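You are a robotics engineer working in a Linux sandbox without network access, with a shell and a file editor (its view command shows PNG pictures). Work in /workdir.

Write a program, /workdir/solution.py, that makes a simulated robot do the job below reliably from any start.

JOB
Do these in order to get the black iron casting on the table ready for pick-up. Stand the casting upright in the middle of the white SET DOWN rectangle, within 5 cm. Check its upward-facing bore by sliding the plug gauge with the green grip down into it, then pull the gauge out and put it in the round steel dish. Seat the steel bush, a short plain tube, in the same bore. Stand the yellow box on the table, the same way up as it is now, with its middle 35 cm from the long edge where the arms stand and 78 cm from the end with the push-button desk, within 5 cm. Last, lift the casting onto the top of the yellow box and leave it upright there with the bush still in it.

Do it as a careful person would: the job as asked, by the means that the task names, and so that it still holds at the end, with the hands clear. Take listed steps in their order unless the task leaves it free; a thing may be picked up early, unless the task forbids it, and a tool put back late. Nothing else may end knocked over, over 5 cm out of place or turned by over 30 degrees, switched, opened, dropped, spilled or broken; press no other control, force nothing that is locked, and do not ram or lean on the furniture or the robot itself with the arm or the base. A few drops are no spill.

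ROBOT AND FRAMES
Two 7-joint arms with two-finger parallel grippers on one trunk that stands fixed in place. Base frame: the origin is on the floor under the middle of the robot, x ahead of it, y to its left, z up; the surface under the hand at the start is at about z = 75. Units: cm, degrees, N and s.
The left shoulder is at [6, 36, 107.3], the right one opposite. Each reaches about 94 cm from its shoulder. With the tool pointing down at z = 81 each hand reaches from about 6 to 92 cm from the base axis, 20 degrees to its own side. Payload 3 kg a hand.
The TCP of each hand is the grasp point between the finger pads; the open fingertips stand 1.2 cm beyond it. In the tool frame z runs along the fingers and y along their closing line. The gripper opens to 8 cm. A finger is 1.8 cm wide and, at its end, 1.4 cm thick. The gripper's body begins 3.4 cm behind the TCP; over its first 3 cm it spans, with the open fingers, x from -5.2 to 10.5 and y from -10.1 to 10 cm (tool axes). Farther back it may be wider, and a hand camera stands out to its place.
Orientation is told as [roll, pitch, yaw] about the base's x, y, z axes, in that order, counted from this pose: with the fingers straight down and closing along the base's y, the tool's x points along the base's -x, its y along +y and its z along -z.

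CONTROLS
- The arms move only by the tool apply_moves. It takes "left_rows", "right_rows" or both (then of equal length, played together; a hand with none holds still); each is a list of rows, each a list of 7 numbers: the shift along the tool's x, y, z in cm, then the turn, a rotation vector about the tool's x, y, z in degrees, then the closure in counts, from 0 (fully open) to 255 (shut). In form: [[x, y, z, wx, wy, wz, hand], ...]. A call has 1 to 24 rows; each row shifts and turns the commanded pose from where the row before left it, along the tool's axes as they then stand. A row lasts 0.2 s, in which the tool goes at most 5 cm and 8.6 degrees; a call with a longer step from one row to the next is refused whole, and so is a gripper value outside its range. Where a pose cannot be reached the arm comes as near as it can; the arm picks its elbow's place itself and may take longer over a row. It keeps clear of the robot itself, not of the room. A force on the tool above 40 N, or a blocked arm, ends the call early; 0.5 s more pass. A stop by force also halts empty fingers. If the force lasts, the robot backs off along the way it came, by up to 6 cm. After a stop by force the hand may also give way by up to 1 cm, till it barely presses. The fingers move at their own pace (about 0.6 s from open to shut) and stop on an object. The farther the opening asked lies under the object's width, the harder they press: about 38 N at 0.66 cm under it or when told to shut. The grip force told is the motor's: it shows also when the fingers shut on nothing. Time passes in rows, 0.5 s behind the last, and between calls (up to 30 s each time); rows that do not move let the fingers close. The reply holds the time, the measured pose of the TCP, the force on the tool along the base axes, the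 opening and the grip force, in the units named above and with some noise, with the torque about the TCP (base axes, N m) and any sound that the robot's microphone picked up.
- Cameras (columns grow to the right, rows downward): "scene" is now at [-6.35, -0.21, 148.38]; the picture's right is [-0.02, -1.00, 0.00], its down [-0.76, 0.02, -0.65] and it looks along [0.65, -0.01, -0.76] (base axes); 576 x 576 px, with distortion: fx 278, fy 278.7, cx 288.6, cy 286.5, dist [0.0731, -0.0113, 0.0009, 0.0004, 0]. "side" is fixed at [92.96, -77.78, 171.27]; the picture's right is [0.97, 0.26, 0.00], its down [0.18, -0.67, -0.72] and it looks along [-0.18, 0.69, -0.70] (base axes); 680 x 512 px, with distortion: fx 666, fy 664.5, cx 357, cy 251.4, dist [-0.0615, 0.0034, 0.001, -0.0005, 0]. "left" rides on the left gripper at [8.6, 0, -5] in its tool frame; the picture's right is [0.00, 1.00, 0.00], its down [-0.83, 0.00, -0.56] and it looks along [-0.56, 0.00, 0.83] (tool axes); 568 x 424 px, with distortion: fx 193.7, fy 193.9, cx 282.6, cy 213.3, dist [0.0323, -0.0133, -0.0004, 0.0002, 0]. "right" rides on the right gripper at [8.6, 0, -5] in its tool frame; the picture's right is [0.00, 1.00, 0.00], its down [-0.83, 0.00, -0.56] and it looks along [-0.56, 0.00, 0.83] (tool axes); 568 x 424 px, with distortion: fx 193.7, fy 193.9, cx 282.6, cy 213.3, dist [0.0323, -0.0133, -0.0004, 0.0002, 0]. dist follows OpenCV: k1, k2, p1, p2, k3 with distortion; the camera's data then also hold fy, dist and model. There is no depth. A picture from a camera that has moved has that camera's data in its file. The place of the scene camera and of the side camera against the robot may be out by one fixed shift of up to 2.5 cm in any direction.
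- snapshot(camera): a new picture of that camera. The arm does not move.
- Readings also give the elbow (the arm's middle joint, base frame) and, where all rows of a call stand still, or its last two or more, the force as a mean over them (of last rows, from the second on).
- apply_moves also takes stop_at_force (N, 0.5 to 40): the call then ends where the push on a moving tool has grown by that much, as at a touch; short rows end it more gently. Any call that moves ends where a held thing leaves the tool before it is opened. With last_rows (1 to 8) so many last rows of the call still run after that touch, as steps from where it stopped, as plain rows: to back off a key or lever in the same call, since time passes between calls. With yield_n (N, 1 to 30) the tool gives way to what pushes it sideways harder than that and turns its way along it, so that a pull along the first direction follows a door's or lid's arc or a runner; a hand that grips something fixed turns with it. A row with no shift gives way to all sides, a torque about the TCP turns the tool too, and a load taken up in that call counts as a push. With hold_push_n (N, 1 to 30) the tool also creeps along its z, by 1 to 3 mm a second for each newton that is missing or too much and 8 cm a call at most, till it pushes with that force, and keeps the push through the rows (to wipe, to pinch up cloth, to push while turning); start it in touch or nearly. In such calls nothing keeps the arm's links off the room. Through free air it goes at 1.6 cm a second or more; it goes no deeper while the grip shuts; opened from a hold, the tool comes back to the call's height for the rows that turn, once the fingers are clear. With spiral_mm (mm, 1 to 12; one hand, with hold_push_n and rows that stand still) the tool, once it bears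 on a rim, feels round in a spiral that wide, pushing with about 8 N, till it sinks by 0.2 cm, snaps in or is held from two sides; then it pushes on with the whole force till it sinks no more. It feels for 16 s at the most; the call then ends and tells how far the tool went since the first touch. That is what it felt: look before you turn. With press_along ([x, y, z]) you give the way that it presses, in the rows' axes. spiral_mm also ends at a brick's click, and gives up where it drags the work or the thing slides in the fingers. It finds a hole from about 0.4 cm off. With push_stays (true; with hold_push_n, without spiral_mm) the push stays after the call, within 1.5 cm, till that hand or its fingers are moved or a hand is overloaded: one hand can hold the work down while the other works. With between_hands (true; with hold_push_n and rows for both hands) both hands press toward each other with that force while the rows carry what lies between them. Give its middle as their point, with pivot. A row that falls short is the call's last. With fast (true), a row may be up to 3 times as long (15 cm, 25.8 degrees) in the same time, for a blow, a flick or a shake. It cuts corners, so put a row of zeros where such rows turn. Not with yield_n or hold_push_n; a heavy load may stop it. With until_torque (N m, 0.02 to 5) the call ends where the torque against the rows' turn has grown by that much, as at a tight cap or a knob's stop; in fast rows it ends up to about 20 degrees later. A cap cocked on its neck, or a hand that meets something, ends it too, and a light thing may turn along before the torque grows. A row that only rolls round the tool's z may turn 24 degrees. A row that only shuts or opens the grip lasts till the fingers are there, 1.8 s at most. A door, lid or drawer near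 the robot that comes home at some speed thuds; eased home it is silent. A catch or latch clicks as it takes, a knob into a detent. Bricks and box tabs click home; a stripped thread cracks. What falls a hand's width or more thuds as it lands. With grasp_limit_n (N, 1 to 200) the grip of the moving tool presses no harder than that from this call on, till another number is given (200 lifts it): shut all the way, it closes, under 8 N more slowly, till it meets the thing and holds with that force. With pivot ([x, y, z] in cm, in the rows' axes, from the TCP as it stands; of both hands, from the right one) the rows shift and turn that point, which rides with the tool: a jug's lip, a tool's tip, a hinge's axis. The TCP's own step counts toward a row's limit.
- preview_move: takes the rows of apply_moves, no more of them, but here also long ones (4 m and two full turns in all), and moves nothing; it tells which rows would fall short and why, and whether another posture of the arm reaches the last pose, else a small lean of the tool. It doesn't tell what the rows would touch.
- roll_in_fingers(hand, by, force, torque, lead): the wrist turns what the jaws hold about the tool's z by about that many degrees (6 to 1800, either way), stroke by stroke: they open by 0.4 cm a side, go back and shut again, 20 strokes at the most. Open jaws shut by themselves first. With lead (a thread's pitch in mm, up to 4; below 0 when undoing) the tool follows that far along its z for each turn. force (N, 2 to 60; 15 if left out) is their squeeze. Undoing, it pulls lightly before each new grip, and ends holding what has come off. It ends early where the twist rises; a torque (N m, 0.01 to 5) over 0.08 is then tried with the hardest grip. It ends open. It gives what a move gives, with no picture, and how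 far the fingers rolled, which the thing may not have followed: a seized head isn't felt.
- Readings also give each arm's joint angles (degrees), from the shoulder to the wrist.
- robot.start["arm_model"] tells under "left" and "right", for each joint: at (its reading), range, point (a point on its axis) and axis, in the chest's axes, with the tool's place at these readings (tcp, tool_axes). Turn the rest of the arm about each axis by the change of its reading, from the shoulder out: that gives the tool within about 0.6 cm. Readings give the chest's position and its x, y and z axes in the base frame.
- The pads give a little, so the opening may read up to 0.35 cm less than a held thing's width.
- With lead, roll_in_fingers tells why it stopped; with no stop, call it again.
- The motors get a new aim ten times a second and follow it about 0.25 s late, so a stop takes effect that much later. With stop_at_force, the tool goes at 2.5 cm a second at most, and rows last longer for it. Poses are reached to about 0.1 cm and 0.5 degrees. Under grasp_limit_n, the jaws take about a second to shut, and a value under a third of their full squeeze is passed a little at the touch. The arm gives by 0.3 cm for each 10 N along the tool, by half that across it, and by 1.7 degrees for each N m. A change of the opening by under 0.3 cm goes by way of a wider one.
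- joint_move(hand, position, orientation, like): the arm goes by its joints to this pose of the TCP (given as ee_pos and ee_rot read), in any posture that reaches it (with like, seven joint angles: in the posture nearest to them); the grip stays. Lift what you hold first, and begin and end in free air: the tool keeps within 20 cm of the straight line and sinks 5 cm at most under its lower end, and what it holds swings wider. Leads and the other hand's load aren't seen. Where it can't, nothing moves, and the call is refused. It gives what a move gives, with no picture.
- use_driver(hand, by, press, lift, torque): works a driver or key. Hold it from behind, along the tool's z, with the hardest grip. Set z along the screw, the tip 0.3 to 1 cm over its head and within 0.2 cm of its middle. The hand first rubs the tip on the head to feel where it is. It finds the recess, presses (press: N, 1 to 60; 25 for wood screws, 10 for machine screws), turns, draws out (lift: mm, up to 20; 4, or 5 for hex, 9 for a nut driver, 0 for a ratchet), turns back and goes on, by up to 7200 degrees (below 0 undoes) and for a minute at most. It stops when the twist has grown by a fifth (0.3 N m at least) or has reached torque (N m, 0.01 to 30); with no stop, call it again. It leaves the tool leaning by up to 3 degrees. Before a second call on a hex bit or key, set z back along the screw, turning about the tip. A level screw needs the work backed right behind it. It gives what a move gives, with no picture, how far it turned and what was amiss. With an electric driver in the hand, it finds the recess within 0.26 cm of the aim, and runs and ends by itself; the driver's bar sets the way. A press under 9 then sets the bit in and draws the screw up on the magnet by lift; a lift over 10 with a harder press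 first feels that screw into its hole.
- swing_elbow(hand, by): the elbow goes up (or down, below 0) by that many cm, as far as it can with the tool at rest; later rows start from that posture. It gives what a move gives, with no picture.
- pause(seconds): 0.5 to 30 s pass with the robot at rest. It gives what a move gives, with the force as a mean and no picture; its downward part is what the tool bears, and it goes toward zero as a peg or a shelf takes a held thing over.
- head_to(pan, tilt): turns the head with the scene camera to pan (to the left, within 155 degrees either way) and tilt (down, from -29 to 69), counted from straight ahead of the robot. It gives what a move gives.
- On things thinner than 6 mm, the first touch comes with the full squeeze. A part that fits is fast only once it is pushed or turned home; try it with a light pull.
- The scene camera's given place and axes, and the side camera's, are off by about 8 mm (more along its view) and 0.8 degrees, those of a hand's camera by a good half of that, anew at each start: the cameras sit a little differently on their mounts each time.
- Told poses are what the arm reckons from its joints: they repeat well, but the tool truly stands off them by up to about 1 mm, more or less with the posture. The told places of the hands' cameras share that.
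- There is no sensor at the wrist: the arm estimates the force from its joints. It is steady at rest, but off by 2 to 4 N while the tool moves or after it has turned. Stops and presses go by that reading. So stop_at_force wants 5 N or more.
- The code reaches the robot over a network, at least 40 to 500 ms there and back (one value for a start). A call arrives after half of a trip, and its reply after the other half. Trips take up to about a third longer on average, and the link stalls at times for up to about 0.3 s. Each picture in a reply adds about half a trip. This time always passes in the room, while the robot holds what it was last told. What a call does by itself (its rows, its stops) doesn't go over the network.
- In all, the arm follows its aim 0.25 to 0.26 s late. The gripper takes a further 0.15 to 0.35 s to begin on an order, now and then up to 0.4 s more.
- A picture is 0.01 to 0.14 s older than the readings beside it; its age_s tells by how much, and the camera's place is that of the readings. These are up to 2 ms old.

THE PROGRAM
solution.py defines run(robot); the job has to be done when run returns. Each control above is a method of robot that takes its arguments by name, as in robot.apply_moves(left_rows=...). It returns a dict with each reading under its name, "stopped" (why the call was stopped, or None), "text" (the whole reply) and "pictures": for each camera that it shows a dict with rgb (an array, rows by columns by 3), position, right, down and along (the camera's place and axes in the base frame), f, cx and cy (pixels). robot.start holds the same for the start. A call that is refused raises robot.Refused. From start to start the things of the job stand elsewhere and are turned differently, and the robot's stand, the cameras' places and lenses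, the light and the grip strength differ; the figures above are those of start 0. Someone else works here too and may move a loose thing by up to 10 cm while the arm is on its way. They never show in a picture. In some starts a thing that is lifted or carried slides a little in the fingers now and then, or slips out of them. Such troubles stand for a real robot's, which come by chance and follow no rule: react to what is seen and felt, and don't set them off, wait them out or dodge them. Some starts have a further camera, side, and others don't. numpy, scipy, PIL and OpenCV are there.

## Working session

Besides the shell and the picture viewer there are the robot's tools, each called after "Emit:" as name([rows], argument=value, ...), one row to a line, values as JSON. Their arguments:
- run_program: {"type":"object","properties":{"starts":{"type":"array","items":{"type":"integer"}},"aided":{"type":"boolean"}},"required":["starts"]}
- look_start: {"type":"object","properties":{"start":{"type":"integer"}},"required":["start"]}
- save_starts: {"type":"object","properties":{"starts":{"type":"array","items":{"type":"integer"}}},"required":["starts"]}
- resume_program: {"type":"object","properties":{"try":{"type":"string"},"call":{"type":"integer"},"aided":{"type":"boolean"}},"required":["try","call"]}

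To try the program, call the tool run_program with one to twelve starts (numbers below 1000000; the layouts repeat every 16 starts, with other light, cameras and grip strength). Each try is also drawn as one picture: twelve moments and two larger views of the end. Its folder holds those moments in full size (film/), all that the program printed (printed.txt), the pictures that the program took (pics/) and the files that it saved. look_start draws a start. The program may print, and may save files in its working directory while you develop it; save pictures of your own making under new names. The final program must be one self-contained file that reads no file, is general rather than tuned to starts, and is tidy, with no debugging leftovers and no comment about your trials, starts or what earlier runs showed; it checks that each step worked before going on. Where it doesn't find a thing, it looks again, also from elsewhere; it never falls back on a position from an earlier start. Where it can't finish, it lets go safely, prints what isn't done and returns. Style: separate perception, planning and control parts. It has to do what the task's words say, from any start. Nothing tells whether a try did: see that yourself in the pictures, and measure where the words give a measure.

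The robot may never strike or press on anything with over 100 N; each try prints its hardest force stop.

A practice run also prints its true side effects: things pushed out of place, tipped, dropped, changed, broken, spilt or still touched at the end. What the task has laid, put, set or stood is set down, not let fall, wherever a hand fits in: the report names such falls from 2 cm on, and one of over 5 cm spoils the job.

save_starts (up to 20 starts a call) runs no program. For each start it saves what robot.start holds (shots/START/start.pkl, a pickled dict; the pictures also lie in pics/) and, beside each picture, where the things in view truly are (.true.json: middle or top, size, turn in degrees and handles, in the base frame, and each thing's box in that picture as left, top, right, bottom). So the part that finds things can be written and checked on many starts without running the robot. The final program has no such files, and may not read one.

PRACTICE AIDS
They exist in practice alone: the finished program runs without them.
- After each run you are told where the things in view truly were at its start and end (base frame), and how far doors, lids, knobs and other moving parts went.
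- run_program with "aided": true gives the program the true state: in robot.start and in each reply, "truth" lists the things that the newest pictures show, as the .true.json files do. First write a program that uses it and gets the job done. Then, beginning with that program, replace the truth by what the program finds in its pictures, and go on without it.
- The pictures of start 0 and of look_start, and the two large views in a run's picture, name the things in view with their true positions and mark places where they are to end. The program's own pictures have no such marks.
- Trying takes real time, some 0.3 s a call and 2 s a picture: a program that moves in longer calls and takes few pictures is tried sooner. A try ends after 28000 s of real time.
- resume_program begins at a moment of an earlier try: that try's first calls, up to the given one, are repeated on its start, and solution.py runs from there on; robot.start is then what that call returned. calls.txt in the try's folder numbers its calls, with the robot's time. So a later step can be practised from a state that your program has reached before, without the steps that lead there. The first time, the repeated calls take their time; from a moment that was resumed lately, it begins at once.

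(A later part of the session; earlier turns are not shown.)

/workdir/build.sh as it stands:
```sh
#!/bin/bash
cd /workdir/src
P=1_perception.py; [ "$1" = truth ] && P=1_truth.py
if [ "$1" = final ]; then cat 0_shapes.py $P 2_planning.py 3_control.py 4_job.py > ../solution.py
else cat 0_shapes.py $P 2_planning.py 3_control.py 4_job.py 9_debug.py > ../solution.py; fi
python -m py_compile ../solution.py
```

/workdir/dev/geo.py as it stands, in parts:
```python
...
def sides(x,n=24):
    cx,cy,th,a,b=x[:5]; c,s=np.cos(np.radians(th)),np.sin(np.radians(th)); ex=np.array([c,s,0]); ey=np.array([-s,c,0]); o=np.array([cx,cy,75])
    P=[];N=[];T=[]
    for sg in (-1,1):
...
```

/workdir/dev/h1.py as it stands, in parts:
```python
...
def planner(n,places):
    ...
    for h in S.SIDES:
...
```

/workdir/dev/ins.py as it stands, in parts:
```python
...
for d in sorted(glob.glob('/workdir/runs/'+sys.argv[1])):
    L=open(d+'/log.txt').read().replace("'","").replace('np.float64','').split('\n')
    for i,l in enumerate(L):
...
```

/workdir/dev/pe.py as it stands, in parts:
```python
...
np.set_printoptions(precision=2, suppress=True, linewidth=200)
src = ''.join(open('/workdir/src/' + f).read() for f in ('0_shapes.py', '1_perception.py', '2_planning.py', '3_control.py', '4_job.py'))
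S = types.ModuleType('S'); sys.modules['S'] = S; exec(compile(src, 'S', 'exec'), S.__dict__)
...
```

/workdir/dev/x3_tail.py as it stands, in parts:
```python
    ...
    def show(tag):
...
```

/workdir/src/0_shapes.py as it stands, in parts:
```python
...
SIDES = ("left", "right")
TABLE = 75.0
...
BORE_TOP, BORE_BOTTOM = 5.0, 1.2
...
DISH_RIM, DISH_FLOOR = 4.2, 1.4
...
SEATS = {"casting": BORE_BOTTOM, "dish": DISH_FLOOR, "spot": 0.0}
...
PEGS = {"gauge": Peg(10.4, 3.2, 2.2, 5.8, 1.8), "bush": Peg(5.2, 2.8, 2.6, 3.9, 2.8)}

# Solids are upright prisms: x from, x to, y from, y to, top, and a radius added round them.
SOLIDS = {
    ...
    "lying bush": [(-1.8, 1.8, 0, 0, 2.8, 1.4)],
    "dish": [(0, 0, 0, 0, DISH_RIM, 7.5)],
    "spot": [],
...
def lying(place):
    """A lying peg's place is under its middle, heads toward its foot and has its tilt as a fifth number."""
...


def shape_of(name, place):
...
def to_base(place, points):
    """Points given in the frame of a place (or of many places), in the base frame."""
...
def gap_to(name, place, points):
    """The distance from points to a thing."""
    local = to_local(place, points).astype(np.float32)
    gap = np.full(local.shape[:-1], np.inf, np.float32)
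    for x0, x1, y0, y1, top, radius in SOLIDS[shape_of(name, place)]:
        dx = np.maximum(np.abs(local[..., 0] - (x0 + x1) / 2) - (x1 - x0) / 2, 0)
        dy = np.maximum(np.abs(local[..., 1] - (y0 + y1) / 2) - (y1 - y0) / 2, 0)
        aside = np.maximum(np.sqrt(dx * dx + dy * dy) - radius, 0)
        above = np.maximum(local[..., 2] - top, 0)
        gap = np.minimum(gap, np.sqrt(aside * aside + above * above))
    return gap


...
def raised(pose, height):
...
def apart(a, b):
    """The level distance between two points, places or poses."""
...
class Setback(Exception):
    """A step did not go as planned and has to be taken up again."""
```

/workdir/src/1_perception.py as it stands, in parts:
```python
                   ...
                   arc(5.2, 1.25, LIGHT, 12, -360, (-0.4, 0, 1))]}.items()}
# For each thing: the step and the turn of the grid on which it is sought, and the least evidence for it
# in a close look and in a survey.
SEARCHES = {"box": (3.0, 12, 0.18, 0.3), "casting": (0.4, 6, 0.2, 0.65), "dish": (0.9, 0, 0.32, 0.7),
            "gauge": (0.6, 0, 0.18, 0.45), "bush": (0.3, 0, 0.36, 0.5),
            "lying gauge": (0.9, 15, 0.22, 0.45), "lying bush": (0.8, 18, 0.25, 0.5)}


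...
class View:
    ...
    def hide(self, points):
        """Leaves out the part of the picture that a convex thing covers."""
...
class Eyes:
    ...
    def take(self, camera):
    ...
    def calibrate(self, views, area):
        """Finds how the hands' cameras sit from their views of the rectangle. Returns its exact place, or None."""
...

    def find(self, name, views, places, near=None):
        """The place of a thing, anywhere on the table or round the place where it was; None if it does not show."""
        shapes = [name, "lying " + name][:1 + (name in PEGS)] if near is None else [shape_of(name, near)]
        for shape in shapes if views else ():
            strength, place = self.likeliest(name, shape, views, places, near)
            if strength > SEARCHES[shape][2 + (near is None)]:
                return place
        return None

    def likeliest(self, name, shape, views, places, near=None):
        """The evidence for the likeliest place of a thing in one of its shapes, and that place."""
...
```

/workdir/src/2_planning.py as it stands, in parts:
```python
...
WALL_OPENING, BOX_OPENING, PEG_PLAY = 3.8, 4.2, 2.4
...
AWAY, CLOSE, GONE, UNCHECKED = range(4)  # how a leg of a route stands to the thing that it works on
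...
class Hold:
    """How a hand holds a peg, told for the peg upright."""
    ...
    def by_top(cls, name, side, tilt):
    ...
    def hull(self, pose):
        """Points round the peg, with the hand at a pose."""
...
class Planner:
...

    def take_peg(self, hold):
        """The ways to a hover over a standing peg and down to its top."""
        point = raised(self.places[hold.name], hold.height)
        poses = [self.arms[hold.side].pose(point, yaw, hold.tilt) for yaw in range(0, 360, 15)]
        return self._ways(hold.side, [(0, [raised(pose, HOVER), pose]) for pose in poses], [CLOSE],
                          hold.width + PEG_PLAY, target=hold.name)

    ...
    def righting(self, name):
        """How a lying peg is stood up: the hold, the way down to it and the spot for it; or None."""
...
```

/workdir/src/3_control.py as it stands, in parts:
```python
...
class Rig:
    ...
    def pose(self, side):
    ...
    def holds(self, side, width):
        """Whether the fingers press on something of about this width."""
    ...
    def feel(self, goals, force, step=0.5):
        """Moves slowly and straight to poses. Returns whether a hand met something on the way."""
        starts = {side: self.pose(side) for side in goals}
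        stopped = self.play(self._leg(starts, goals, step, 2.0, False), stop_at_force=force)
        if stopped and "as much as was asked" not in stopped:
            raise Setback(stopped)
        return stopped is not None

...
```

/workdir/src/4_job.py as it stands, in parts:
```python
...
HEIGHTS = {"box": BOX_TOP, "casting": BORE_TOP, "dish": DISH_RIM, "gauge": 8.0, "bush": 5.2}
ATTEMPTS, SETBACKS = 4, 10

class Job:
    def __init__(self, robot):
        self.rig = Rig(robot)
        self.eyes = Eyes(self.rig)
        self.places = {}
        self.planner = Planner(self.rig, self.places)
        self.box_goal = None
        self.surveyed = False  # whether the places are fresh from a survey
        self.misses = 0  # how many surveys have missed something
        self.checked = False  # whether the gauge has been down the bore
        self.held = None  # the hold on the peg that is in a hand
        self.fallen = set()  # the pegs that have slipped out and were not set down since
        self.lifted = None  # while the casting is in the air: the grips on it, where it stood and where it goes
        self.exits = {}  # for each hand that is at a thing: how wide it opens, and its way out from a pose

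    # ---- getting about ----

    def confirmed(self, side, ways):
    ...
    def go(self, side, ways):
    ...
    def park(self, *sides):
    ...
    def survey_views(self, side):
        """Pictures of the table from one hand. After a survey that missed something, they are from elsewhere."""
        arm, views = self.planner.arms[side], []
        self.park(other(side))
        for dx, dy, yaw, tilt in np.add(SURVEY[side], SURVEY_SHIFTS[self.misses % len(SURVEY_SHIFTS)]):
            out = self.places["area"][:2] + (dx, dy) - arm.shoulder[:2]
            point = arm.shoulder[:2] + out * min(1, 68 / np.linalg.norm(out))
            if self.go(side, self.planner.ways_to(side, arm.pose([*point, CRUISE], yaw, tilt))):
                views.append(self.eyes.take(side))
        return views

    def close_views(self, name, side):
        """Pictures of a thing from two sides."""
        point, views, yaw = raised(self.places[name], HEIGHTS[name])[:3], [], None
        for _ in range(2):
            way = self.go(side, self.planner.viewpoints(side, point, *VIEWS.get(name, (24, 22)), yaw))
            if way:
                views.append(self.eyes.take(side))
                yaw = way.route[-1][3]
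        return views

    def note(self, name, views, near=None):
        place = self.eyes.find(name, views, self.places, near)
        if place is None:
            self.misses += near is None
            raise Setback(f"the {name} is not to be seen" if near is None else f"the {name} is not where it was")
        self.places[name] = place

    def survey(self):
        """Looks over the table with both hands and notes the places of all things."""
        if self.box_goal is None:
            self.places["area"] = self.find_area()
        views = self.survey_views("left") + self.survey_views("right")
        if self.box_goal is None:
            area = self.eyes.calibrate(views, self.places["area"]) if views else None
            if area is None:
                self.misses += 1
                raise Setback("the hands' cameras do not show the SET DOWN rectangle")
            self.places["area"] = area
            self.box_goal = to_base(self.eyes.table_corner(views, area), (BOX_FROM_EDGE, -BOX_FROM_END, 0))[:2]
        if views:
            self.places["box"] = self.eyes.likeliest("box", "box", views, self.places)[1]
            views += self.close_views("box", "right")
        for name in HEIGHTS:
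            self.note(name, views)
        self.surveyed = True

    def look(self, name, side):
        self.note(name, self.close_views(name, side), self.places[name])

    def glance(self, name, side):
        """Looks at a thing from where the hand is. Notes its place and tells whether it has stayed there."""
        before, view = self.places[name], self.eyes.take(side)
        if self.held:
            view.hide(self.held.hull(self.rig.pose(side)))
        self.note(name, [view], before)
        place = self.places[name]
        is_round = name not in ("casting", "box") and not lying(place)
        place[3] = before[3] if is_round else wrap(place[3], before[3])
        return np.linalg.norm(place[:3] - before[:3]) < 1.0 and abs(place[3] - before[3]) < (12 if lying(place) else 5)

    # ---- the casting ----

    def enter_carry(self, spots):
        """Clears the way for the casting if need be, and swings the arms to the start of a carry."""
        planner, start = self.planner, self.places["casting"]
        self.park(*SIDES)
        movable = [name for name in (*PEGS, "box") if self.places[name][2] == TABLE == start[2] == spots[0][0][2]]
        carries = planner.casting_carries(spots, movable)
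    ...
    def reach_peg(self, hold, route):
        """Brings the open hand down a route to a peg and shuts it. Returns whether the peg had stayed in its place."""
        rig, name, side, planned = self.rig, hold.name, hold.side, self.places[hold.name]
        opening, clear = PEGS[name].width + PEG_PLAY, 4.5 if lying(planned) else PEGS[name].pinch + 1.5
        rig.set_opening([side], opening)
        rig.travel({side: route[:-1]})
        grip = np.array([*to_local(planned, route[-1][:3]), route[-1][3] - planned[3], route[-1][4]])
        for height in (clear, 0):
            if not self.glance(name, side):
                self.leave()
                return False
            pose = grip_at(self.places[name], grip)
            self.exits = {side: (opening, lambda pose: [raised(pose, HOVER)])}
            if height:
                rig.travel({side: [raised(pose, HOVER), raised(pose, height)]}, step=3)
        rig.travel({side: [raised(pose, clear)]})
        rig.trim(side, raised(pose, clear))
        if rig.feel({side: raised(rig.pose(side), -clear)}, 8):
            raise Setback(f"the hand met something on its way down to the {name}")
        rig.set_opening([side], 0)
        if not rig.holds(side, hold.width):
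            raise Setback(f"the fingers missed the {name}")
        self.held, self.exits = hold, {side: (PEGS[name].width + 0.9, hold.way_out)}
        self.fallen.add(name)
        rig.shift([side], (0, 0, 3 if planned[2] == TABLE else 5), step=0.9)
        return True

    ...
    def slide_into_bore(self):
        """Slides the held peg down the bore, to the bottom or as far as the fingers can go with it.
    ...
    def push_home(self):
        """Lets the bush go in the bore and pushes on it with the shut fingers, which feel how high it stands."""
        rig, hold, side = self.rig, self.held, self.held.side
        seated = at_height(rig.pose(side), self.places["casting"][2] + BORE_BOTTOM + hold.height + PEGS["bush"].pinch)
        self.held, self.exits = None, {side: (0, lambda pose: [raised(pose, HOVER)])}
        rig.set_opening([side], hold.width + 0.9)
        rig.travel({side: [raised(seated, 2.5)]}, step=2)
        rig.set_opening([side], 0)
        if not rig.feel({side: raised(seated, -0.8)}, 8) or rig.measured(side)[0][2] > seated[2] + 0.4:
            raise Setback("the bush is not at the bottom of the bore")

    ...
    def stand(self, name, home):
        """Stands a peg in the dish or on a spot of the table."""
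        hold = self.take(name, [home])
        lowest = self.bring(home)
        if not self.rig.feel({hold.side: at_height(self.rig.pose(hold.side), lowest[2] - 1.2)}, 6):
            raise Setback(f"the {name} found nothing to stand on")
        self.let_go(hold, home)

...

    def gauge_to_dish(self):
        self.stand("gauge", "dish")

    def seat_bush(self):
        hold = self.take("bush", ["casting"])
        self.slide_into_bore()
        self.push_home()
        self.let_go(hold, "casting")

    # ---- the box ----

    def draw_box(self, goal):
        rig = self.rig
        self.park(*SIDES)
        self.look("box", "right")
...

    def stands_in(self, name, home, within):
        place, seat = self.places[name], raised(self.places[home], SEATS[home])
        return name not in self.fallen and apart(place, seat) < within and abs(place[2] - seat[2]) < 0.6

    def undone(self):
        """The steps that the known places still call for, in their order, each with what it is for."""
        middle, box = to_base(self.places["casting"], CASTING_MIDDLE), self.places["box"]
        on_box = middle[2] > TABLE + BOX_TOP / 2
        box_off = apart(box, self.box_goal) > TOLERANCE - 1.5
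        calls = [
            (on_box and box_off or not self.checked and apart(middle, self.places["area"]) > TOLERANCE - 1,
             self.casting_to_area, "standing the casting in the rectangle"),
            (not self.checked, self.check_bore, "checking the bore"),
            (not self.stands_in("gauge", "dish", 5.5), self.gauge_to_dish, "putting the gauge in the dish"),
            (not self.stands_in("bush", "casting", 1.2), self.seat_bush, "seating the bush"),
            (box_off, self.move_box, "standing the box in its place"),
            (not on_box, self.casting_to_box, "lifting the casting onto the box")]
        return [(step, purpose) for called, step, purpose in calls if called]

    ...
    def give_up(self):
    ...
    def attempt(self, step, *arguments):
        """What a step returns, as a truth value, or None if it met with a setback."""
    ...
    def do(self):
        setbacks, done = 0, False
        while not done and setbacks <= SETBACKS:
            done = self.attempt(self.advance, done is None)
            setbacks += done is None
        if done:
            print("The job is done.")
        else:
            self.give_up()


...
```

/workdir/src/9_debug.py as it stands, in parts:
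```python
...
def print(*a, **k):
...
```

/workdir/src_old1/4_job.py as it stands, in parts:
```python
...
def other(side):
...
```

```bash
cd /workdir && python - <<'E'
def sub(p,a,b):
    s=open(p).read(); assert s.count(a)==1,(p,a,s.count(a)); open(p,'w').write(s.replace(a,b))
P='src/1_perception.py'; J='src/4_job.py'; C='src/3_control.py'
sub(P,'''# For each thing: the step and the turn of the grid on which it is sought, and the least evidence for it
# in a close look and in a survey.
SEARCHES = {"box": (3.0, 12, 0.18, 0.3),''','''# For each thing: the step and the turn of the grid on which it is sought, and the least evidence for it
# in a close look and in a survey.
SEARCHES = {"box": (3.0, 12, 0.36, 0.45),''')
sub(P,'''            "lying gauge": (0.9, 15, 0.22, 0.45), "lying bush": (0.8, 18, 0.25, 0.5)}
''','''            "lying gauge": (0.9, 15, 0.2, 0.45), "lying bush": (0.8, 18, 0.25, 0.5)}
BEYOND_DOUBT = 0.2  # evidence this far over the least needs no closer look
''')
sub(P,'''    def find(self, name, views, places, near=None):
        """The place of a thing, anywhere on the table or round the place where it was; None if it does not show."""
        shapes = [name, "lying " + name][:1 + (name in PEGS)] if near is None else [shape_of(name, near)]
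        for shape in shapes if views else ():
            strength, place = self.likeliest(name, shape, views, places, near)
            if strength > SEARCHES[shape][2 + (near is None)]:
                return place
        return None
''','''    def find_again(self, name, views, places):
        """The place of a thing, round the place where it was; None if it does not show."""
        shape = shape_of(name, places[name])
        strength, place = self.likeliest(name, shape, views, places, places[name]) if views else (0, None)
        return place if strength > SEARCHES[shape][2] else None

    def search(self, name, views, places):
        """The likeliest place of a thing, anywhere, and by how much its evidence is over the least."""
        best = -np.inf, None
        for shape in [name, "lying " + name][:1 + (name in PEGS)]:
            if best[0] < BEYOND_DOUBT:
                strength, place = self.likeliest(name, shape, views, places)
                best = max(best, (strength - SEARCHES[shape][3], place), key=lambda found: found[0])
        return best
''')
sub(J,'''        arm, views = self.planner.arms[side], []
        self.park(other(side))
''','''        arm, views = self.planner.arms[side], []
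        self.park(*SIDES)
''')
sub(J,'''    def close_views(self, name, side):
        """Pictures of a thing from two sides."""
        point, views, yaw = raised(self.places[name], HEIGHTS[name])[:3], [], None
        for _ in range(2):''','''    def close_views(self, name, place, side):
        """Pictures from two sides of a place where a thing may be."""
        point, views, yaw = raised(place, 2 if lying(place) else HEIGHTS[name])[:3], [], None
        self.park(other(side))
        for _ in range(2):''')
sub(J,'''    def note(self, name, views, near=None):
        place = self.eyes.find(name, views, self.places, near)
        if place is None:
            self.misses += near is None
            raise Setback(f"the {name} is not to be seen" if near is None else f"the {name} is not where it was")
        self.places[name] = place
''','''    def seek(self, name, views):
        """Notes the place of a thing. While the views leave a doubt, it adds close ones of where the thing may be."""
        surplus, place = self.eyes.search(name, views, self.places)
        suspects = [self.places.get(name), place, self.places["casting"] if name == "bush" else None]
        looked_at = []
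        for suspect in suspects:
            if surplus < BEYOND_DOUBT and suspect is not None and all(apart(suspect, spot) > 6 for spot in looked_at):
                looked_at.append(suspect)
                views += self.close_views(name, suspect, "left" if suspect[1] > 0 else "right")
                surplus, place = self.eyes.search(name, views, self.places)
        if surplus < 0:
            self.misses += 1
            raise Setback(f"the {name} is not to be seen")
        self.places[name] = place
''')
sub(J,'''        views = self.survey_views("left") + self.survey_views("right")
        if self.box_goal is None:
            area = self.eyes.calibrate(views, self.places["area"]) if views else None
''','''        views = self.survey_views("left") + self.survey_views("right")
        if not views:
            self.misses += 1
            raise Setback("the hands get no view of the table")
        if self.box_goal is None:
            area = self.eyes.calibrate(views, self.places["area"])
''')
sub(J,'''        if views:
            self.places["box"] = self.eyes.likeliest("box", "box", views, self.places)[1]
            views += self.close_views("box", "right")
        for name in HEIGHTS:
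            self.note(name, views)
        self.surveyed = True

    def look(self, name, side):
        self.note(name, self.close_views(name, side), self.places[name])

    def glance(self, name, side):
        """Looks at a thing from where the hand is. Notes its place and tells whether it has stayed there."""
        before, view = self.places[name], self.eyes.take(side)
        if self.held:
            view.hide(self.held.hull(self.rig.pose(side)))
        self.note(name, [view], before)
        place = self.places[name]
''','''        for name in HEIGHTS:
            self.seek(name, views)
        self.surveyed = True

    def note(self, name, views, may_miss=False):
        place = self.eyes.find_again(name, views, self.places)
        if place is not None:
            self.places[name] = place
        elif not may_miss:
            raise Setback(f"the {name} is not where it was")

    def look(self, name, side):
        self.note(name, self.close_views(name, self.places[name], side))

    def glance(self, name, side):
        """Looks at a thing from where the hand is. Notes its place and tells whether it has stayed there.

        From so near, too little may show of the box to tell; the fingers then feel whether it is there.
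        """
        before, view = self.places[name], self.eyes.take(side)
        if self.held:
            view.hide(self.held.hull(self.rig.pose(side)))
        self.note(name, [view], may_miss=name == "box")
        place = self.places[name]
''')
sub(J,"ATTEMPTS, SETBACKS = 4, 10","ATTEMPTS, SETBACKS = 4, 20")
sub(C,'''        if stopped and "as much as was asked" not in stopped:''','''        if stopped and "force on the tool" not in stopped:''')
E
grep -n "fallen\|push_home" src/4_job.py
```

```text
28:        self.fallen = set()  # the pegs that have slipped out and were not set down since
306:        self.fallen.add(name)
378:    def push_home(self):
391:        self.fallen.discard(hold.name)
415:        self.push_home()
459:        return name not in self.fallen and apart(place, seat) < within and abs(place[2] - seat[2]) < 0.6
```

```bash
cd /workdir && cat > dev/ed.py <<'E'
def sub(p,a,b):
    p='/workdir/src/'+p; s=open(p).read(); assert s.count(a)==1,(p,a,s.count(a)); open(p,'w').write(s.replace(a,b))
H='0_shapes.py'; P='1_perception.py'; L='2_planning.py'; C='3_control.py'; J='4_job.py'
E
cd dev && python - <<'E'
from ed import *
sub(H,'''# Solids are upright prisms: x from, x to, y from, y to, top, and a radius added round them.''',
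'''# Solids are upright prisms: x from, x to, y from, y to, top, and a radius added round them. With a radius
# under 0, the solid is a thin wall at that distance.''')
sub(H,'''    "dish": [(0, 0, 0, 0, DISH_RIM, 7.5)],''','''    "dish": [(0, 0, 0, 0, 0.6, 7.0), (0, 0, 0, 0, DISH_RIM, -7.2)],''')
sub(H,'''        aside = np.maximum(np.sqrt(dx * dx + dy * dy) - radius, 0)
''','''        aside = np.sqrt(dx * dx + dy * dy) - abs(radius)
        aside = np.maximum(aside if radius >= 0 else np.abs(aside) - 0.3, 0)
''')
sub(L,'''    def take_peg(self, hold):
        """The ways to a hover over a standing peg and down to its top."""
        point = raised(self.places[hold.name], hold.height)''','''    def take_peg(self, hold, short=0.0):
        """The ways to a hover over a standing peg and down to its top, or to some way short of it."""
        point = raised(self.places[hold.name], hold.height + short)''')
sub(L,'''[CLOSE],
                                                          peg.width + PEG_PLAY, target=name)[:1]]''','''[CLOSE],
                                                          hold.width + PEG_PLAY, target=name)[:1]]''')
sub(J,'''        opening, clear = PEGS[name].width + PEG_PLAY,''','''        opening, clear = hold.width + PEG_PLAY,''')
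sub(J,'''        self.fallen = set()  # the pegs that have slipped out and were not set down since''',
'''        self.unsettled = set()  # the pegs that were picked up and have not been set down by a hand since''')
sub(J,"self.fallen.add(name)","self.unsettled.add(name)")
sub(J,"self.fallen.discard(hold.name)","self.unsettled.discard(hold.name)")
sub(J,'''    def push_home(self):
        """Lets the bush go in the bore and pushes on it with the shut fingers, which feel how high it stands."""
        rig, hold, side = self.rig, self.held, self.held.side
''','''    def reach_sunk_bush(self):
        """Brings a hand over the bush where it is too far down the bore to be taken. Returns the hold it would have."""
        self.park(*SIDES)
        for hold in (Hold.by_top("bush", side, 0) for side in SIDES):
            if self.go(hold.side, self.planner.take_peg(hold, 5)):
                return hold
        raise Setback("no hand reaches the bush in the bore")

    def push_home(self, hold):
        """Lets the bush go in the bore and pushes on it with the shut fingers, which feel how high it stands."""
        rig, side = self.rig, hold.side
''')
sub(J,'''raised(seated, -0.8)}, 8) or''','''raised(seated, -0.8)}, 9, step=0.2) or''')
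sub(J,'''lowest[2] - 1.2)}, 6):
            raise Setback(f"the {name} found''','''lowest[2] - 1.2)}, 6, step=0.3):
            raise Setback(f"the {name} found''')
sub(J,'''    def gauge_to_dish(self):
        self.stand("gauge", "dish")

    def seat_bush(self):
        hold = self.take("bush", ["casting"])
        self.slide_into_bore()
        self.push_home()
''','''    def gauge_to_dish(self):
        if self.is_in("gauge", "dish") and lying(self.places["gauge"]) and not self.planner.righting("gauge"):
            self.unsettled.discard("gauge")
        else:
            self.stand("gauge", "dish")

    def seat_bush(self):
        if self.is_in("bush", "casting") and self.places["bush"][2] < self.places["casting"][2] + BORE_TOP / 2:
            hold = self.reach_sunk_bush()
        else:
            hold = self.take("bush", ["casting"])
            self.slide_into_bore()
        self.push_home(hold)
''')
sub(J,'''    def stands_in(self, name, home, within):
        place, seat = self.places[name], raised(self.places[home], SEATS[home])
        return name not in self.fallen and apart(place, seat) < within and abs(place[2] - seat[2]) < 0.6
''','''    def is_in(self, name, home):
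        return apart(self.places[name], self.places[home]) < (5.5 if home == "dish" else 1.2)

    def was_put_in(self, name, home):
        return self.is_in(name, home) and name not in self.unsettled
''')
sub(J,'''self.stands_in("gauge", "dish", 5.5)''','''self.was_put_in("gauge", "dish")''')
sub(J,'''self.stands_in("bush", "casting", 1.2)''','''self.was_put_in("bush", "casting")''')
sub(J,'''        self.lifted = None
        if hold and rig.holds(hold.side, hold.width):
''','''        self.lifted = None
        if hold and not rig.holds(hold.side, hold.width):
            self.places[hold.name] = np.array([*rig.pose(hold.side)[:2], TABLE, 0])
        elif hold:
''')
sub(J,'''        setbacks, done = 0, False
        while not done and setbacks <= SETBACKS:
            done = self.attempt(self.advance, done is None)
            setbacks += done is None
        if done:
            print("The job is done.")
        else:
            self.give_up()
''','''        done = False
        for _ in range(STEPS):
            done = self.attempt(self.advance, done is None)
            if done:
                return print("The job is done.")
        self.give_up()
''')
sub(J,"ATTEMPTS, SETBACKS = 4, 20","ATTEMPTS, STEPS = 4, 26")
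E
cat h1.py
```

```text
from pe import *
class Robot:
    def __init__(s,n): s.start=pickle.load(open(f'/workdir/shots/{n%16}/start.pkl','rb'))
def planner(n,places):
    rig=S.Rig(Robot(n)); P=S.Planner(rig,{k:np.array(v,float) for k,v in places.items()}); rig.readings=dict(rig.readings)
    for h in S.SIDES:
        rig.readings[h+'_joint angles']=P.arms[h].rest; rig.aim[h]=(S.PARKED[h][:3],S.attitude(S.PARKED[h])); rig.yaw[h]=S.PARKED[h][3]
    return P
if __name__=='__main__':
  for n,pl in [(6,dict(area=[61,12,75,0],box=[73,-27.2,75,0],casting=[60.6,15.8,75,-90],dish=[34.1,26.5,75,0],gauge=[50.4,16,75,0],bush=[68.5,-4.2,75,0])),
             (5,dict(area=[61,22,75,0],box=[81.4,-34.9,75,180],casting=[60.6,25.4,75,-90],dish=[32.4,25.5,75,0],gauge=[33.9,-5.5,75,0],bush=[78.3,3,75,0]))]:
    P=planner(n,pl); print(n,P.arms['left'].limits.tolist())
    for tilt in (0,12,-12,24,-24,36,-36):
        for side in S.SIDES:
            h=S.Hold.by_top('gauge',side,tilt); ws=[P.take_peg(h),P.bring_peg(h,'casting'),P.bring_peg(h,'dish')]
            print(n,side,tilt,[(round(float(w[0].cost),1),int(w[0].route[3][3]),w[0].posture.round().astype(int).tolist()) if w else None for w in ws])
```

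```bash
cd /workdir && ./build.sh && cd dev && cat > c5.py <<'E'
from h1 import *
import sys
rng=np.random.default_rng(int(sys.argv[1])); res=[]
LAY=[(6,dict(area=[61,12,75,0],box=[73,-27.2,75,0],casting=[60.6,15.8,75,-90],dish=[34.1,26.5,75,0],gauge=[34.1,26.5,76.4,0],bush=[68.5,-4.2,75,0])),
     (12,dict(area=[71,27,75,0],box=[78,-22,75,90],casting=[70.6,23.5,75,90],dish=[44.8,28.2,75,0],gauge=[44.8,28.2,76.4,0],bush=[70.8,8.6,75,0])),
     (14,dict(area=[61,17,75,0],box=[81.6,-30,75,270],casting=[61.3,13.6,75,90],dish=[35.2,41.1,75,0],gauge=[35.2,41.1,76.4,0],bush=[68.7,-2.2,75,0]))]
t0=time.time()
while time.time()-t0<240:
    n,pl=LAY[len(res)%3]; P=planner(n,pl); name=['bush','gauge'][rng.integers(2)]
    if name=='gauge': P.places['gauge']=np.array([pl['casting'][0]-15,pl['casting'][1]-8,75,0.])
    a,b=P.places[name][:2],P.places['casting'][:2]
    xy=a+(b-a)*rng.uniform(0,1)**2+rng.normal(0,5,2); p=np.array([*xy,75,rng.uniform(0,360),90])
    pts=S.to_base(p,[(x,0,1.4) for x in np.linspace(-1,1,5)*S.PEGS[name].length/2])
    gaps={k:S.gap_to(k,v,pts).min()-1.4 for k,v in P.places.items() if k!=name}
    gaps['area']+=10 if gaps['area']>-0.01 else 0
    if min(gaps.values())<0: continue
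    P.places[name]=p; r=P.righting(name); k=min(gaps,key=gaps.get)
    res.append((r is not None,name,k,round(float(gaps[k]),1),n,p))
print(len(res),np.mean([r[0] for r in res]))
for lo,hi in((0,2),(2,4),(4,7),(7,30)): 
    s=[r[0] for r in res if lo<=r[3]<hi]; print(lo,hi,len(s),np.mean(s))
for r in [r for r in res if not r[0] and r[3]>4][:10]: print(r)
E
python c5.py 0
```

```text
161 0.5279503105590062
0 2 34 0.2647058823529412
2 4 40 0.35
4 7 43 0.5581395348837209
7 30 44 0.8636363636363636
(False, 'gauge', 'casting', 4.1, 6, array([ 48.58,   9.02,  75.  , 111.69,  90.  ]))
(False, 'gauge', 'dish', 6.3, 6, array([ 36.58,   9.13,  75.  , 333.78,  90.  ]))
(False, 'bush', 'casting', 4.4, 6, array([ 65.59,  -3.64,  75.  , 272.86,  90.  ]))
(False, 'bush', 'box', 5.5, 6, array([ 69.14,  -5.38,  75.  , 291.5 ,  90.  ]))
(False, 'gauge', 'casting', 4.2, 12, array([ 59.71,  17.79,  75.  , 271.1 ,  90.  ]))
(False, 'gauge', 'casting', 7.7, 14, array([ 46.04,   7.42,  75.  , 261.4 ,  90.  ]))
(False, 'gauge', 'casting', 5.2, 6, array([ 44.75,   9.42,  75.  , 208.79,  90.  ]))
(False, 'bush', 'box', 9.4, 14, array([ 71.4 ,  -8.92,  75.  , 257.94,  90.  ]))
(False, 'bush', 'box', 6.9, 6, array([ 71.67,  -6.06,  75.  , 171.34,  90.  ]))
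(False, 'bush', 'box', 6.5, 6, array([ 67.68,  -5.16,  75.  , 218.41,  90.  ]))
```

Emit:
run_program(starts=[12,14,13,17,26,28], aided=true)

```text
start 12: the program ran to its end; ended at 708 s after 405 calls; force stops 0; side effects: none; picture: runs/032_start12/film.png
truly, at the start (base frame, cm): iron casting middle [43.7, -19.3, 79.9], turned 73.0 degrees; fixture table set-down area top [71.0, 27.0, 75.0], turned -180.0 degrees; plug gauge middle [55.9, 11.2, 80.2], turned -93.0 degrees; bore top [43.1, -22.8, 76.2], turned 73.0 degrees; steel parts dish middle [44.9, 28.4, 77.1], turned -143.0 degrees; steel bush middle [70.9, 8.6, 77.6], turned 75.0 degrees; yellow box middle [83.0, -29.4, 85.8], turned 0.0 degrees; fixture table top [93.0, 13.0, 75.0], turned -180.0 degrees
truly, at the end (base frame, cm): iron casting middle [70.9, -9.6, 101.5], turned 119.0 degrees; fixture table set-down area top [71.0, 27.0, 75.0], turned -180.0 degrees; plug gauge middle [45.0, 28.4, 81.6], turned -169.0 degrees; bore top [72.9, -12.5, 97.8], turned 119.0 degrees; steel parts dish middle [44.9, 28.4, 77.1], turned -143.0 degrees; steel bush middle [73.0, -12.5, 100.4], turned -3.0 degrees; yellow box middle [70.1, -9.9, 85.8], turned -1.0 degrees; fixture table top [93.0, 13.0, 75.0], turned -180.0 degrees
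truly, parts that move: outer green start button slides from 0 (shut) to 4 (open) mm: -0 at the start, -0 to -0 on the way, -0 at the end; blue reset button slides from 0 (shut) to 4 (open) mm: -0 at the start, -0 to -0 on the way, -0 at the end; red emergency stop slides from 0 (shut) to 8 (open) mm: 0 at the start, 0 to 0 on the way, 0 at the end; power switch turns from 0 (shut) to 90 (open) degrees: 90 at the start, 90 to 90 on the way, 90 at the end; pressure knob turns from 0 (shut) to 240 (open) degrees: 150 at the start, 150 to 150 on the way, 150 at the end; inner green start button slides from 0 (shut) to 4 (open) mm: -0 at the start, -0 to -0 on the way, -0 at the end
  STOP t245 seat_bush
Setback: stopped in row 14 (left hand): the held thing left the tool; the commanded pose is now the measured one
  STOP t382 seat_bush
Setback: stopped in row 1 (left hand): the held thing left the tool; the commanded pose is now the measured one
The job is done.

start 14: the program ran to its end; ended at 417 s after 253 calls; force stops 0; side effects: none; picture: runs/032_start14/film.png
truly, at the start (base frame, cm): iron casting middle [39.1, -4.5, 79.9], turned 96.0 degrees; fixture table set-down area top [61.0, 17.0, 75.0], turned -180.0 degrees; plug gauge middle [46.4, 21.3, 80.2], turned -131.0 degrees; bore top [39.9, -7.9, 76.2], turned 96.0 degrees; steel parts dish middle [35.2, 41.1, 77.1], turned -135.0 degrees; steel bush middle [68.7, -2.3, 77.6], turned -22.0 degrees; yellow box middle [81.7, -30.1, 85.8], turned -91.0 degrees; fixture table top [83.0, 3.0, 75.0], turned -180.0 degrees
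truly, at the end (base frame, cm): iron casting middle [59.7, -21.2, 101.5], turned 118.0 degrees; fixture table set-down area top [61.0, 17.0, 75.0], turned -180.0 degrees; plug gauge middle [35.0, 41.3, 81.6], turned 169.0 degrees; bore top [61.7, -24.1, 97.8], turned 118.0 degrees; steel parts dish middle [35.2, 41.1, 77.1], turned -135.0 degrees; steel bush middle [61.7, -24.2, 100.4], turned -70.0 degrees; yellow box middle [59.9, -20.3, 85.8], turned -92.0 degrees; fixture table top [83.0, 3.0, 75.0], turned -180.0 degrees; outer green start button middle [57.5, 48.7, 81.8], slid to -0.0 (shut 0.0, open 0.4); blue reset button middle [63.5, 48.7, 81.8], slid to -0.0 (shut 0.0, open 0.4); red emergency stop middle [70.5, 48.7, 83.6], slid to 0.0 (shut 0.0, open 0.8)
truly, parts that move: outer green start button slides from 0 (shut) to 4 (open) mm: -0 at the start, -0 to -0 on the way, -0 at the end; blue reset button slides from 0 (shut) to 4 (open) mm: -0 at the start, -0 to -0 on the way, -0 at the end; red emergency stop slides from 0 (shut) to 8 (open) mm: 0 at the start, 0 to 0 on the way, 0 at the end; power switch turns from 0 (shut) to 90 (open) degrees: 90 at the start, 90 to 90 on the way, 90 at the end
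The job is done.

start 13: the program ran to its end; ended at 586 s after 337 calls; force stops 1, the hardest at 40 N; side effects: none; picture: runs/032_start13/film.png
truly, at the start (base frame, cm): iron casting middle [34.4, -5.4, 79.9], turned -75.0 degrees; fixture table set-down area top [61.0, 27.0, 75.0], turned 180.0 degrees; plug gauge middle [46.1, 13.7, 80.2], turned 92.0 degrees; bore top [33.1, -2.1, 76.2], turned -75.0 degrees; steel parts dish middle [36.5, 30.7, 77.1], turned 38.0 degrees; steel bush middle [53.8, -0.8, 77.6], turned 43.0 degrees; yellow box middle [74.2, -24.7, 85.8], turned -92.0 degrees; fixture table top [83.0, 13.0, 75.0], turned 180.0 degrees
truly, at the end (base frame, cm): iron casting middle [59.8, -10.9, 101.5], turned -64.0 degrees; fixture table set-down area top [61.0, 27.0, 75.0], turned 180.0 degrees; plug gauge middle [36.6, 30.6, 81.6], turned 136.0 degrees; bore top [57.8, -8.0, 97.8], turned -64.0 degrees; steel parts dish middle [36.5, 30.7, 77.1], turned 38.0 degrees; steel bush middle [57.9, -8.0, 100.4], turned 165.0 degrees; yellow box middle [59.8, -10.0, 85.8], turned -93.0 degrees; fixture table top [83.0, 13.0, 75.0], turned 180.0 degrees
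truly, parts that move: outer green start button slides from 0 (shut) to 4 (open) mm: -0 at the start, -0 to -0 on the way, -0 at the end; blue reset button slides from 0 (shut) to 4 (open) mm: -0 at the start, -0 to -0 on the way, -0 at the end; red emergency stop slides from 0 (shut) to 8 (open) mm: 0 at the start, 0 to 0 on the way, 0 at the end; power switch turns from 0 (shut) to 90 (open) degrees: 90 at the start, 90 to 90 on the way, 90 at the end; pressure knob turns from 0 (shut) to 240 (open) degrees: 150 at the start, 150 to 150 on the way, 150 at the end; inner green start button slides from 0 (shut) to 4 (open) mm: -0 at the start, -0 to -0 on the way, -0 at the end
  STOP t106 casting_to_area
Setback: stopped in row 14 (right hand): the force on the tool passed its limit at 40 N (the readings are from after the stop); t
  MOVED seat_bush bush [53.73 -0.85 75.    0.  ] -> [49.71  0.69 75.    0.  ] t343
  MOVED seat_bush bush [49.71  0.69 75.    0.  ] -> [47.19  1.57 75.    0.  ] t355
The job is done.

start 17: the program ran to its end; ended at 652 s after 329 calls; force stops 0; side effects: none; picture: runs/032_start17/film.png
truly, at the start (base frame, cm): iron casting middle [53.2, -23.8, 79.9], turned -111.0 degrees; fixture table set-down area top [66.0, 12.0, 75.0], turned -180.0 degrees; plug gauge middle [45.0, 11.5, 80.2], turned 77.0 degrees; bore top [54.1, -20.4, 76.2], turned -111.0 degrees; steel parts dish middle [41.0, 28.8, 77.1], turned -31.0 degrees; steel bush middle [75.6, -13.7, 77.6], turned 36.0 degrees; yellow box middle [78.0, -32.6, 85.8], turned 0.0 degrees; fixture table top [88.0, -2.0, 75.0], turned -180.0 degrees
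truly, at the end (base frame, cm): iron casting middle [65.5, -25.3, 101.5], turned -59.0 degrees; fixture table set-down area top [66.0, 12.0, 75.0], turned -180.0 degrees; plug gauge middle [41.0, 28.8, 81.6], turned 137.0 degrees; bore top [63.4, -22.5, 97.8], turned -59.0 degrees; steel parts dish middle [41.0, 28.8, 77.1], turned -31.0 degrees; steel bush middle [63.4, -22.4, 100.4], turned 48.0 degrees; yellow box middle [64.6, -24.7, 85.8], turned 1.0 degrees; fixture table top [88.0, -2.0, 75.0], turned -180.0 degrees; outer green start button middle [62.5, 43.7, 81.8], slid to -0.0 (shut 0.0, open 0.4); blue reset button middle [68.5, 43.7, 81.8], slid to -0.0 (shut 0.0, open 0.4)
truly, parts that move: outer green start button slides from 0 (shut) to 4 (open) mm: -0 at the start, -0 to -0 on the way, -0 at the end; blue reset button slides from 0 (shut) to 4 (open) mm: -0 at the start, -0 to -0 on the way, -0 at the end; marking punch slides from 0 (shut) to 52 (open) mm: 0 at the start, 0 to 0 on the way, 0 at the end; red emergency stop slides from 0 (shut) to 8 (open) mm: 0 at the start, 0 to 0 on the way, 0 at the end; power switch turns from 0 (shut) to 90 (open) degrees: 90 at the start, 90 to 90 on the way, 90 at the end; pressure knob turns from 0 (shut) to 240 (open) degrees: 150 at the start, 150 to 150 on the way, 150 at the end; inner green start button slides from 0 (shut) to 4 (open) mm: -0 at the start, -0 to -0 on the way, -0 at the end
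  aside box [ 78.03 -32.75  75.     0.26] [array([ 78.03, -38.75,  75.  ,   0.26])]
Setback: the bush is not where it was
The job is done.

start 26: the program ran to its end; ended at 786 s after 464 calls; force stops 3, the hardest at 40 N; side effects: none; picture: runs/032_start26/film.png
truly, at the start (base frame, cm): iron casting middle [46.0, -18.0, 79.9], turned 29.0 degrees; fixture table set-down area top [61.0, 22.0, 75.0], turned -180.0 degrees; plug gauge middle [50.7, 7.9, 80.2], turned 46.0 degrees; bore top [43.1, -20.1, 76.2], turned 29.0 degrees; steel parts dish middle [40.1, 26.6, 77.1], turned 42.0 degrees; steel bush middle [61.0, -9.2, 77.6], turned 58.0 degrees; yellow box middle [69.4, -35.1, 85.8], turned 88.0 degrees; fixture table top [83.0, 8.0, 75.0], turned -180.0 degrees
truly, at the end (base frame, cm): iron casting middle [60.5, -13.8, 101.5], turned 117.0 degrees; fixture table set-down area top [61.0, 22.0, 75.0], turned -180.0 degrees; plug gauge middle [40.1, 26.6, 81.6], turned -14.0 degrees; bore top [62.4, -16.8, 97.8], turned 117.0 degrees; steel parts dish middle [40.1, 26.6, 77.1], turned 42.0 degrees; steel bush middle [62.5, -16.8, 100.4], turned 34.0 degrees; yellow box middle [60.3, -14.6, 85.8], turned 88.0 degrees; fixture table top [83.0, 8.0, 75.0], turned -180.0 degrees; outer green start button middle [57.5, 53.7, 81.8], slid to -0.0 (shut 0.0, open 0.4); blue reset button middle [63.5, 53.7, 81.8], slid to -0.0 (shut 0.0, open 0.4)
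truly, parts that move: outer green start button slides from 0 (shut) to 4 (open) mm: -0 at the start, -0 to -0 on the way, -0 at the end; blue reset button slides from 0 (shut) to 4 (open) mm: -0 at the start, -0 to -0 on the way, -0 at the end; red emergency stop slides from 0 (shut) to 8 (open) mm: 0 at the start, 0 to 0 on the way, 0 at the end; marking punch slides from 0 (shut) to 52 (open) mm: 0 at the start, 0 to 0 on the way, 0 at the end; power switch turns from 0 (shut) to 90 (open) degrees: 90 at the start, 90 to 90 on the way, 90 at the end; pressure knob turns from 0 (shut) to 240 (open) degrees: 150 at the start, 150 to 150 on the way, 150 at the end; inner green start button slides from 0 (shut) to 4 (open) mm: -0 at the start, -0 to -0 on the way, -0 at the end
  aside box [ 69.54 -35.04  75.    88.86] [array([ 75.54, -35.04,  75.  ,  88.86])]
  STOP t155 casting_to_area
Setback: stopped in row 4 (right hand): the force on the tool passed its limit at 40 N (the readings are from after the stop); th
  STOP t156 casting_to_area
Setback: stopped in row 1 (right hand): the force on the tool passed its limit at 40 N (the readings are from after the stop); th
  STOP t512 casting_to_box
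Setback: stopped in row 7 (left hand): the held thing left the tool; the commanded pose is now the measured one
Setback: a hand has lost its grip on the casting
  STOP t611 casting_to_box
Setback: stopped in row 6 (left hand): the force on the tool passed its limit at 40 N (the readings are from after the stop); the
The job is done.

start 28: the program ran to its end; ended at 472 s after 275 calls; force stops 0; side effects: none; picture: runs/032_start28/film.png
truly, at the start (base frame, cm): iron casting middle [43.7, -19.3, 79.9], turned 73.0 degrees; fixture table set-down area top [71.0, 27.0, 75.0], turned -180.0 degrees; plug gauge middle [55.9, 11.2, 80.2], turned -93.0 degrees; bore top [43.1, -22.8, 76.2], turned 73.0 degrees; steel parts dish middle [44.9, 28.4, 77.1], turned -143.0 degrees; steel bush middle [70.9, 8.6, 77.6], turned 75.0 degrees; yellow box middle [83.0, -29.4, 85.8], turned 0.0 degrees; fixture table top [93.0, 13.0, 75.0], turned -180.0 degrees
truly, at the end (base frame, cm): iron casting middle [70.9, -9.7, 101.5], turned 119.0 degrees; fixture table set-down area top [71.0, 27.0, 75.0], turned -180.0 degrees; plug gauge middle [45.0, 28.4, 81.6], turned -168.0 degrees; bore top [73.0, -12.6, 97.8], turned 119.0 degrees; steel parts dish middle [44.9, 28.4, 77.1], turned -143.0 degrees; steel bush middle [73.0, -12.5, 100.4], turned 0.0 degrees; yellow box middle [70.0, -9.8, 85.8], turned -1.0 degrees; fixture table top [93.0, 13.0, 75.0], turned -180.0 degrees
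truly, parts that move: outer green start button slides from 0 (shut) to 4 (open) mm: -0 at the start, -0 to -0 on the way, -0 at the end; blue reset button slides from 0 (shut) to 4 (open) mm: -0 at the start, -0 to -0 on the way, -0 at the end; red emergency stop slides from 0 (shut) to 8 (open) mm: 0 at the start, 0 to 0 on the way, 0 at the end; power switch turns from 0 (shut) to 90 (open) degrees: 90 at the start, 90 to 90 on the way, 90 at the end; pressure knob turns from 0 (shut) to 240 (open) degrees: 150 at the start, 150 to 150 on the way, 150 at the end; inner green start button slides from 0 (shut) to 4 (open) mm: -0 at the start, -0 to -0 on the way, -0 at the end
The job is done.
```

```bash
cd /workdir && f() { sed "s/'//g; s/np.float64//g; s/array//g; s/; the commanded.*//; s/, / /g; s/(the readings are from after the stop)//" | sed -E 's/ q \[[^]]*\]//g' | cut -c1-250; }; awk '/^   t(14[89]|15[0-9]|16[0-9]|50[5-9]|51[0-9]|52[0-9]|60[5-9]|61[0-9]|62[0-5]) /' runs/032_start26/log.txt | grep -v swing | f; echo; grep -B6 -A1 "PRINT Setback" runs/032_start17/log.txt | f; grep "likeliest \['bush'" runs/032_start17/log.txt | f
```

```text
   t148 set_opening (l [49.12 -20.75 79.19] [209.0 28.0] F [1 -2 -1] w 1.89 5) (r [40.84 -16.05 83.29] [29.0 20.0] F [-5 3 1] w 1.62 9) 
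   t149 travel (l [49.12 -20.75 79.19] [209.0 28.0] F [0 -1 -1] w 1.89 5) (r [40.84 -16.05 83.29] [29.0 20.0] F [-3 1 0] w 1.6 9) 
   t151 set_opening (l [49.12 -20.75 79.19] [209.0 28.0] F [-1 0 0] w 1.89 26) (r [40.84 -16.05 83.29] [29.0 20.0] F [-1 0 0] w 1.6 29) 
   t153 move_casting (l [49.11 -20.76 82.16] [209.0 28.0] F [-2 -1 -16] w 1.89 27) (r [40.84 -16.08 86.3] [29.0 20.0] F [1 0 -17] w 1.6 29) 
   t155 move_casting (l [49.25 -20.82 85.01] [209.0 28.0] F [0 0 -1] w 2.21 0) (r [40.78 -16.08 87.64] [29.0 20.0] F [-4 0 -19] w 1.66 29) stopped in row 4 (right hand): the force on the tool passed its limit at 40 N 
   t156 move_casting (l [49.22 -20.69 84.26] [209.0 28.0] F [0 0 -1] w 0.0 23) (r [40.59 -16.03 88.6] [29.0 20.0] F [-3 -3 -21] w 1.68 29) stopped in row 1 (right hand): the force on the tool passed its limit at 40 N 
   t157 feel (l [49.26 -20.69 84.26] [209.0 28.0] F [0 0 0] w 0.0 23) (r [40.58 -16.09 89.13] [29.0 20.0] F [-1 -2 1] w 0.61 0) stopped in row 2 (right hand): the force on the tool changed by as much as was asked
   t160 set_opening (l [49.17 -20.67 84.25] [209.0 28.0] F [0 0 0] w 3.3 0) (r [40.61 -15.98 88.64] [29.0 20.0] F [-1 1 0] w 3.3 0) 
   t162 travel (l [52.45 -18.87 100.34] [209.0 28.0] F [0 0 0] w 3.3 0) (r [38.36 -17.62 105.19] [29.0 20.0] F [-1 0 1] w 3.3 0) 
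   t165 travel (r [42.24 -44.31 112.06] [40.0 0.0] F [0 1 0] w 3.3 0) 
   t506 set_opening (l [63.6 25.35 79.22] [300.0 28.0] F [2 1 0] w 1.89 6) (r [59.2 16.83 83.42] [120.0 28.0] F [-4 -2 0] w 1.6 5) 
   t507 travel (l [63.6 25.35 79.22] [300.0 28.0] F [2 1 0] w 1.89 6) (r [59.2 16.83 83.42] [120.0 28.0] F [0 1 -1] w 1.6 4) 
   t509 set_opening (l [63.6 25.35 79.22] [300.0 28.0] F [2 0 0] w 1.89 26) (r [59.2 16.83 83.42] [120.0 28.0] F [0 1 -1] w 1.6 29) 
   t512 move_casting (l [63.63 25.31 82.23] [300.0 28.0] F [0 1 0] w 0.0 20) (r [59.09 16.63 85.84] [120.0 28.0] F [0 -3 -20] w 1.62 29) stopped in row 7 (left hand): the held thing left the tool
   t513 move_casting (l [63.63 25.41 82.07] [300.0 28.0] F [0 2 0] w 0.0 20) (r [59.2 16.83 86.0] [120.0 28.0] F [0 -8 -17] w 1.7 30) 
   t514 feel (l [63.66 25.43 81.99] [300.0 28.0] F [1 0 -1] w 0.0 20) (r [59.2 16.83 85.69] [120.0 28.0] F [1 -3 -21] w 1.66 29) stopped in row 3 (left hand): the force on the tool changed by as much as was asked
   t515 travel (l [63.61 25.39 81.85] [300.0 28.0] F [1 -1 2] w 0.0 20) (r [59.22 16.76 85.59] [120.0 28.0] F [1 -5 -19] w 1.66 29) 
   t516 travel (l [63.58 25.45 81.67] [300.0 28.0] F [2 0 5] w 0.0 20) (r [59.22 16.77 85.33] [120.0 28.0] F [1 -7 -19] w 1.66 29) 
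   t517 travel (l [63.59 25.46 81.6] [300.0 28.0] F [0 1 10] w 0.0 20) (r [59.22 16.71 85.04] [120.0 28.0] F [0 -8 -18] w 1.64 29) 
   t518 travel (l [63.59 25.42 81.56] [300.0 28.0] F [-2 0 15] w 0.0 20) (r [59.21 16.64 84.91] [120.0 28.0] F [-1 -9 -16] w 1.62 29) 
   t521 set_opening (l [63.57 25.44 81.55] [300.0 28.0] F [1 -1 -1] w 3.3 0) (r [59.17 16.59 84.85] [120.0 28.0] F [-1 1 0] w 3.3 0) 
   t524 travel (l [61.63 28.65 97.0] [300.0 28.0] F [1 -2 -1] w 3.3 0) (r [60.86 13.57 100.97] [120.0 28.0] F [-2 1 0] w 3.3 0) 
   t526 travel (l [47.43 28.16 106.96] [300.0 0.0] F [1 -1 0] w 3.3 0) 
   t605 travel (l [63.66 25.13 79.25] [300.0 28.0] F [0 2 1] w 1.89 6) (r [59.27 16.64 83.43] [120.0 28.0] F [-1 -1 1] w 1.62 5) 
   t607 set_opening (l [63.66 25.13 79.25] [300.0 28.0] F [-1 1 0] w 1.89 26) (r [59.27 16.64 83.43] [120.0 28.0] F [-1 0 1] w 1.6 29) 
   t609 move_casting (l [63.68 25.08 82.18] [300.0 28.0] F [0 0 -18] w 1.89 26) (r [59.25 16.64 86.36] [120.0 28.0] F [-2 0 -14] w 1.6 29) 
   t611 move_casting (l [63.52 25.11 86.67] [301.0 28.0] F [-1 0 1] w 0.0 0) (r [59.57 16.6 91.39] [120.0 28.0] F [-1 1 1] w 2.21 0) stopped in row 6 (left hand): the force on the tool passed its limit at 40 N 
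   t612 set_opening (l [63.56 25.06 86.11] [301.0 28.0] F [0 1 0] w 3.3 0) (r [59.58 16.61 91.22] [120.0 28.0] F [0 0 1] w 3.3 0) 
   t615 travel (l [61.7 28.36 102.16] [301.0 28.0] F [0 1 1] w 3.3 0) (r [61.41 13.35 107.34] [120.0 28.0] F [1 0 1] w 3.3 0) 
   t618 travel (l [47.65 28.13 106.49] [301.0 0.0] F [-1 1 1] w 3.3 0) 
   t623 travel (r [41.97 -43.96 112.94] [40.0 0.0] F [0 -4 4] w 3.3 0) 

   t360 travel (r [65.8 15.17 91.61] [30.0 0.0] F [0 2 0] w 0.0 16) 
confirmed [right] -> (2.0 [([65.4  10.23 97.39 90.   10.  ]) ([65.4  10.23 97.39 90.   10.  ])]) (0.0s)
   t363 travel (r [65.33 10.23 97.4] [90.0 10.0] F [-1 -1 0] w 0.0 16) 
confirmed [right] -> (2.1 [([60.63 15.   97.39  0.   10.  ]) ([60.63 15.   97.39  0.   10.  ])]) (0.0s)
   t368 travel (r [60.59 14.89 97.43] [0.0 10.0] F [0 0 2] w 0.0 17) 
likeliest [bush bush] -> (0.31 ([ 65.55  14.87  76.2  271.85])) (0.2s)
PRINT Setback: the bush is not where it was
STEP survey
likeliest [bush bush] -> (1.1 ([ 75.54 -13.77  75.     0.  ])) (2.5s)
likeliest [bush bush] -> (0.72 ([ 76.  -13.7  75.    0. ])) (0.1s)
likeliest [bush bush] -> (0.75 ([ 76.07 -13.62  75.     0.  ])) (0.1s)
likeliest [bush bush] -> (0.31 ([ 65.55  14.87  76.2  271.85])) (0.2s)
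likeliest [bush bush] -> (0.81 ([ 65.41  15.14  76.2  270.28])) (1.9s)
likeliest [bush bush] -> (0.7 ([ 63.58 -22.48  97.8  301.87])) (2.4s)
```

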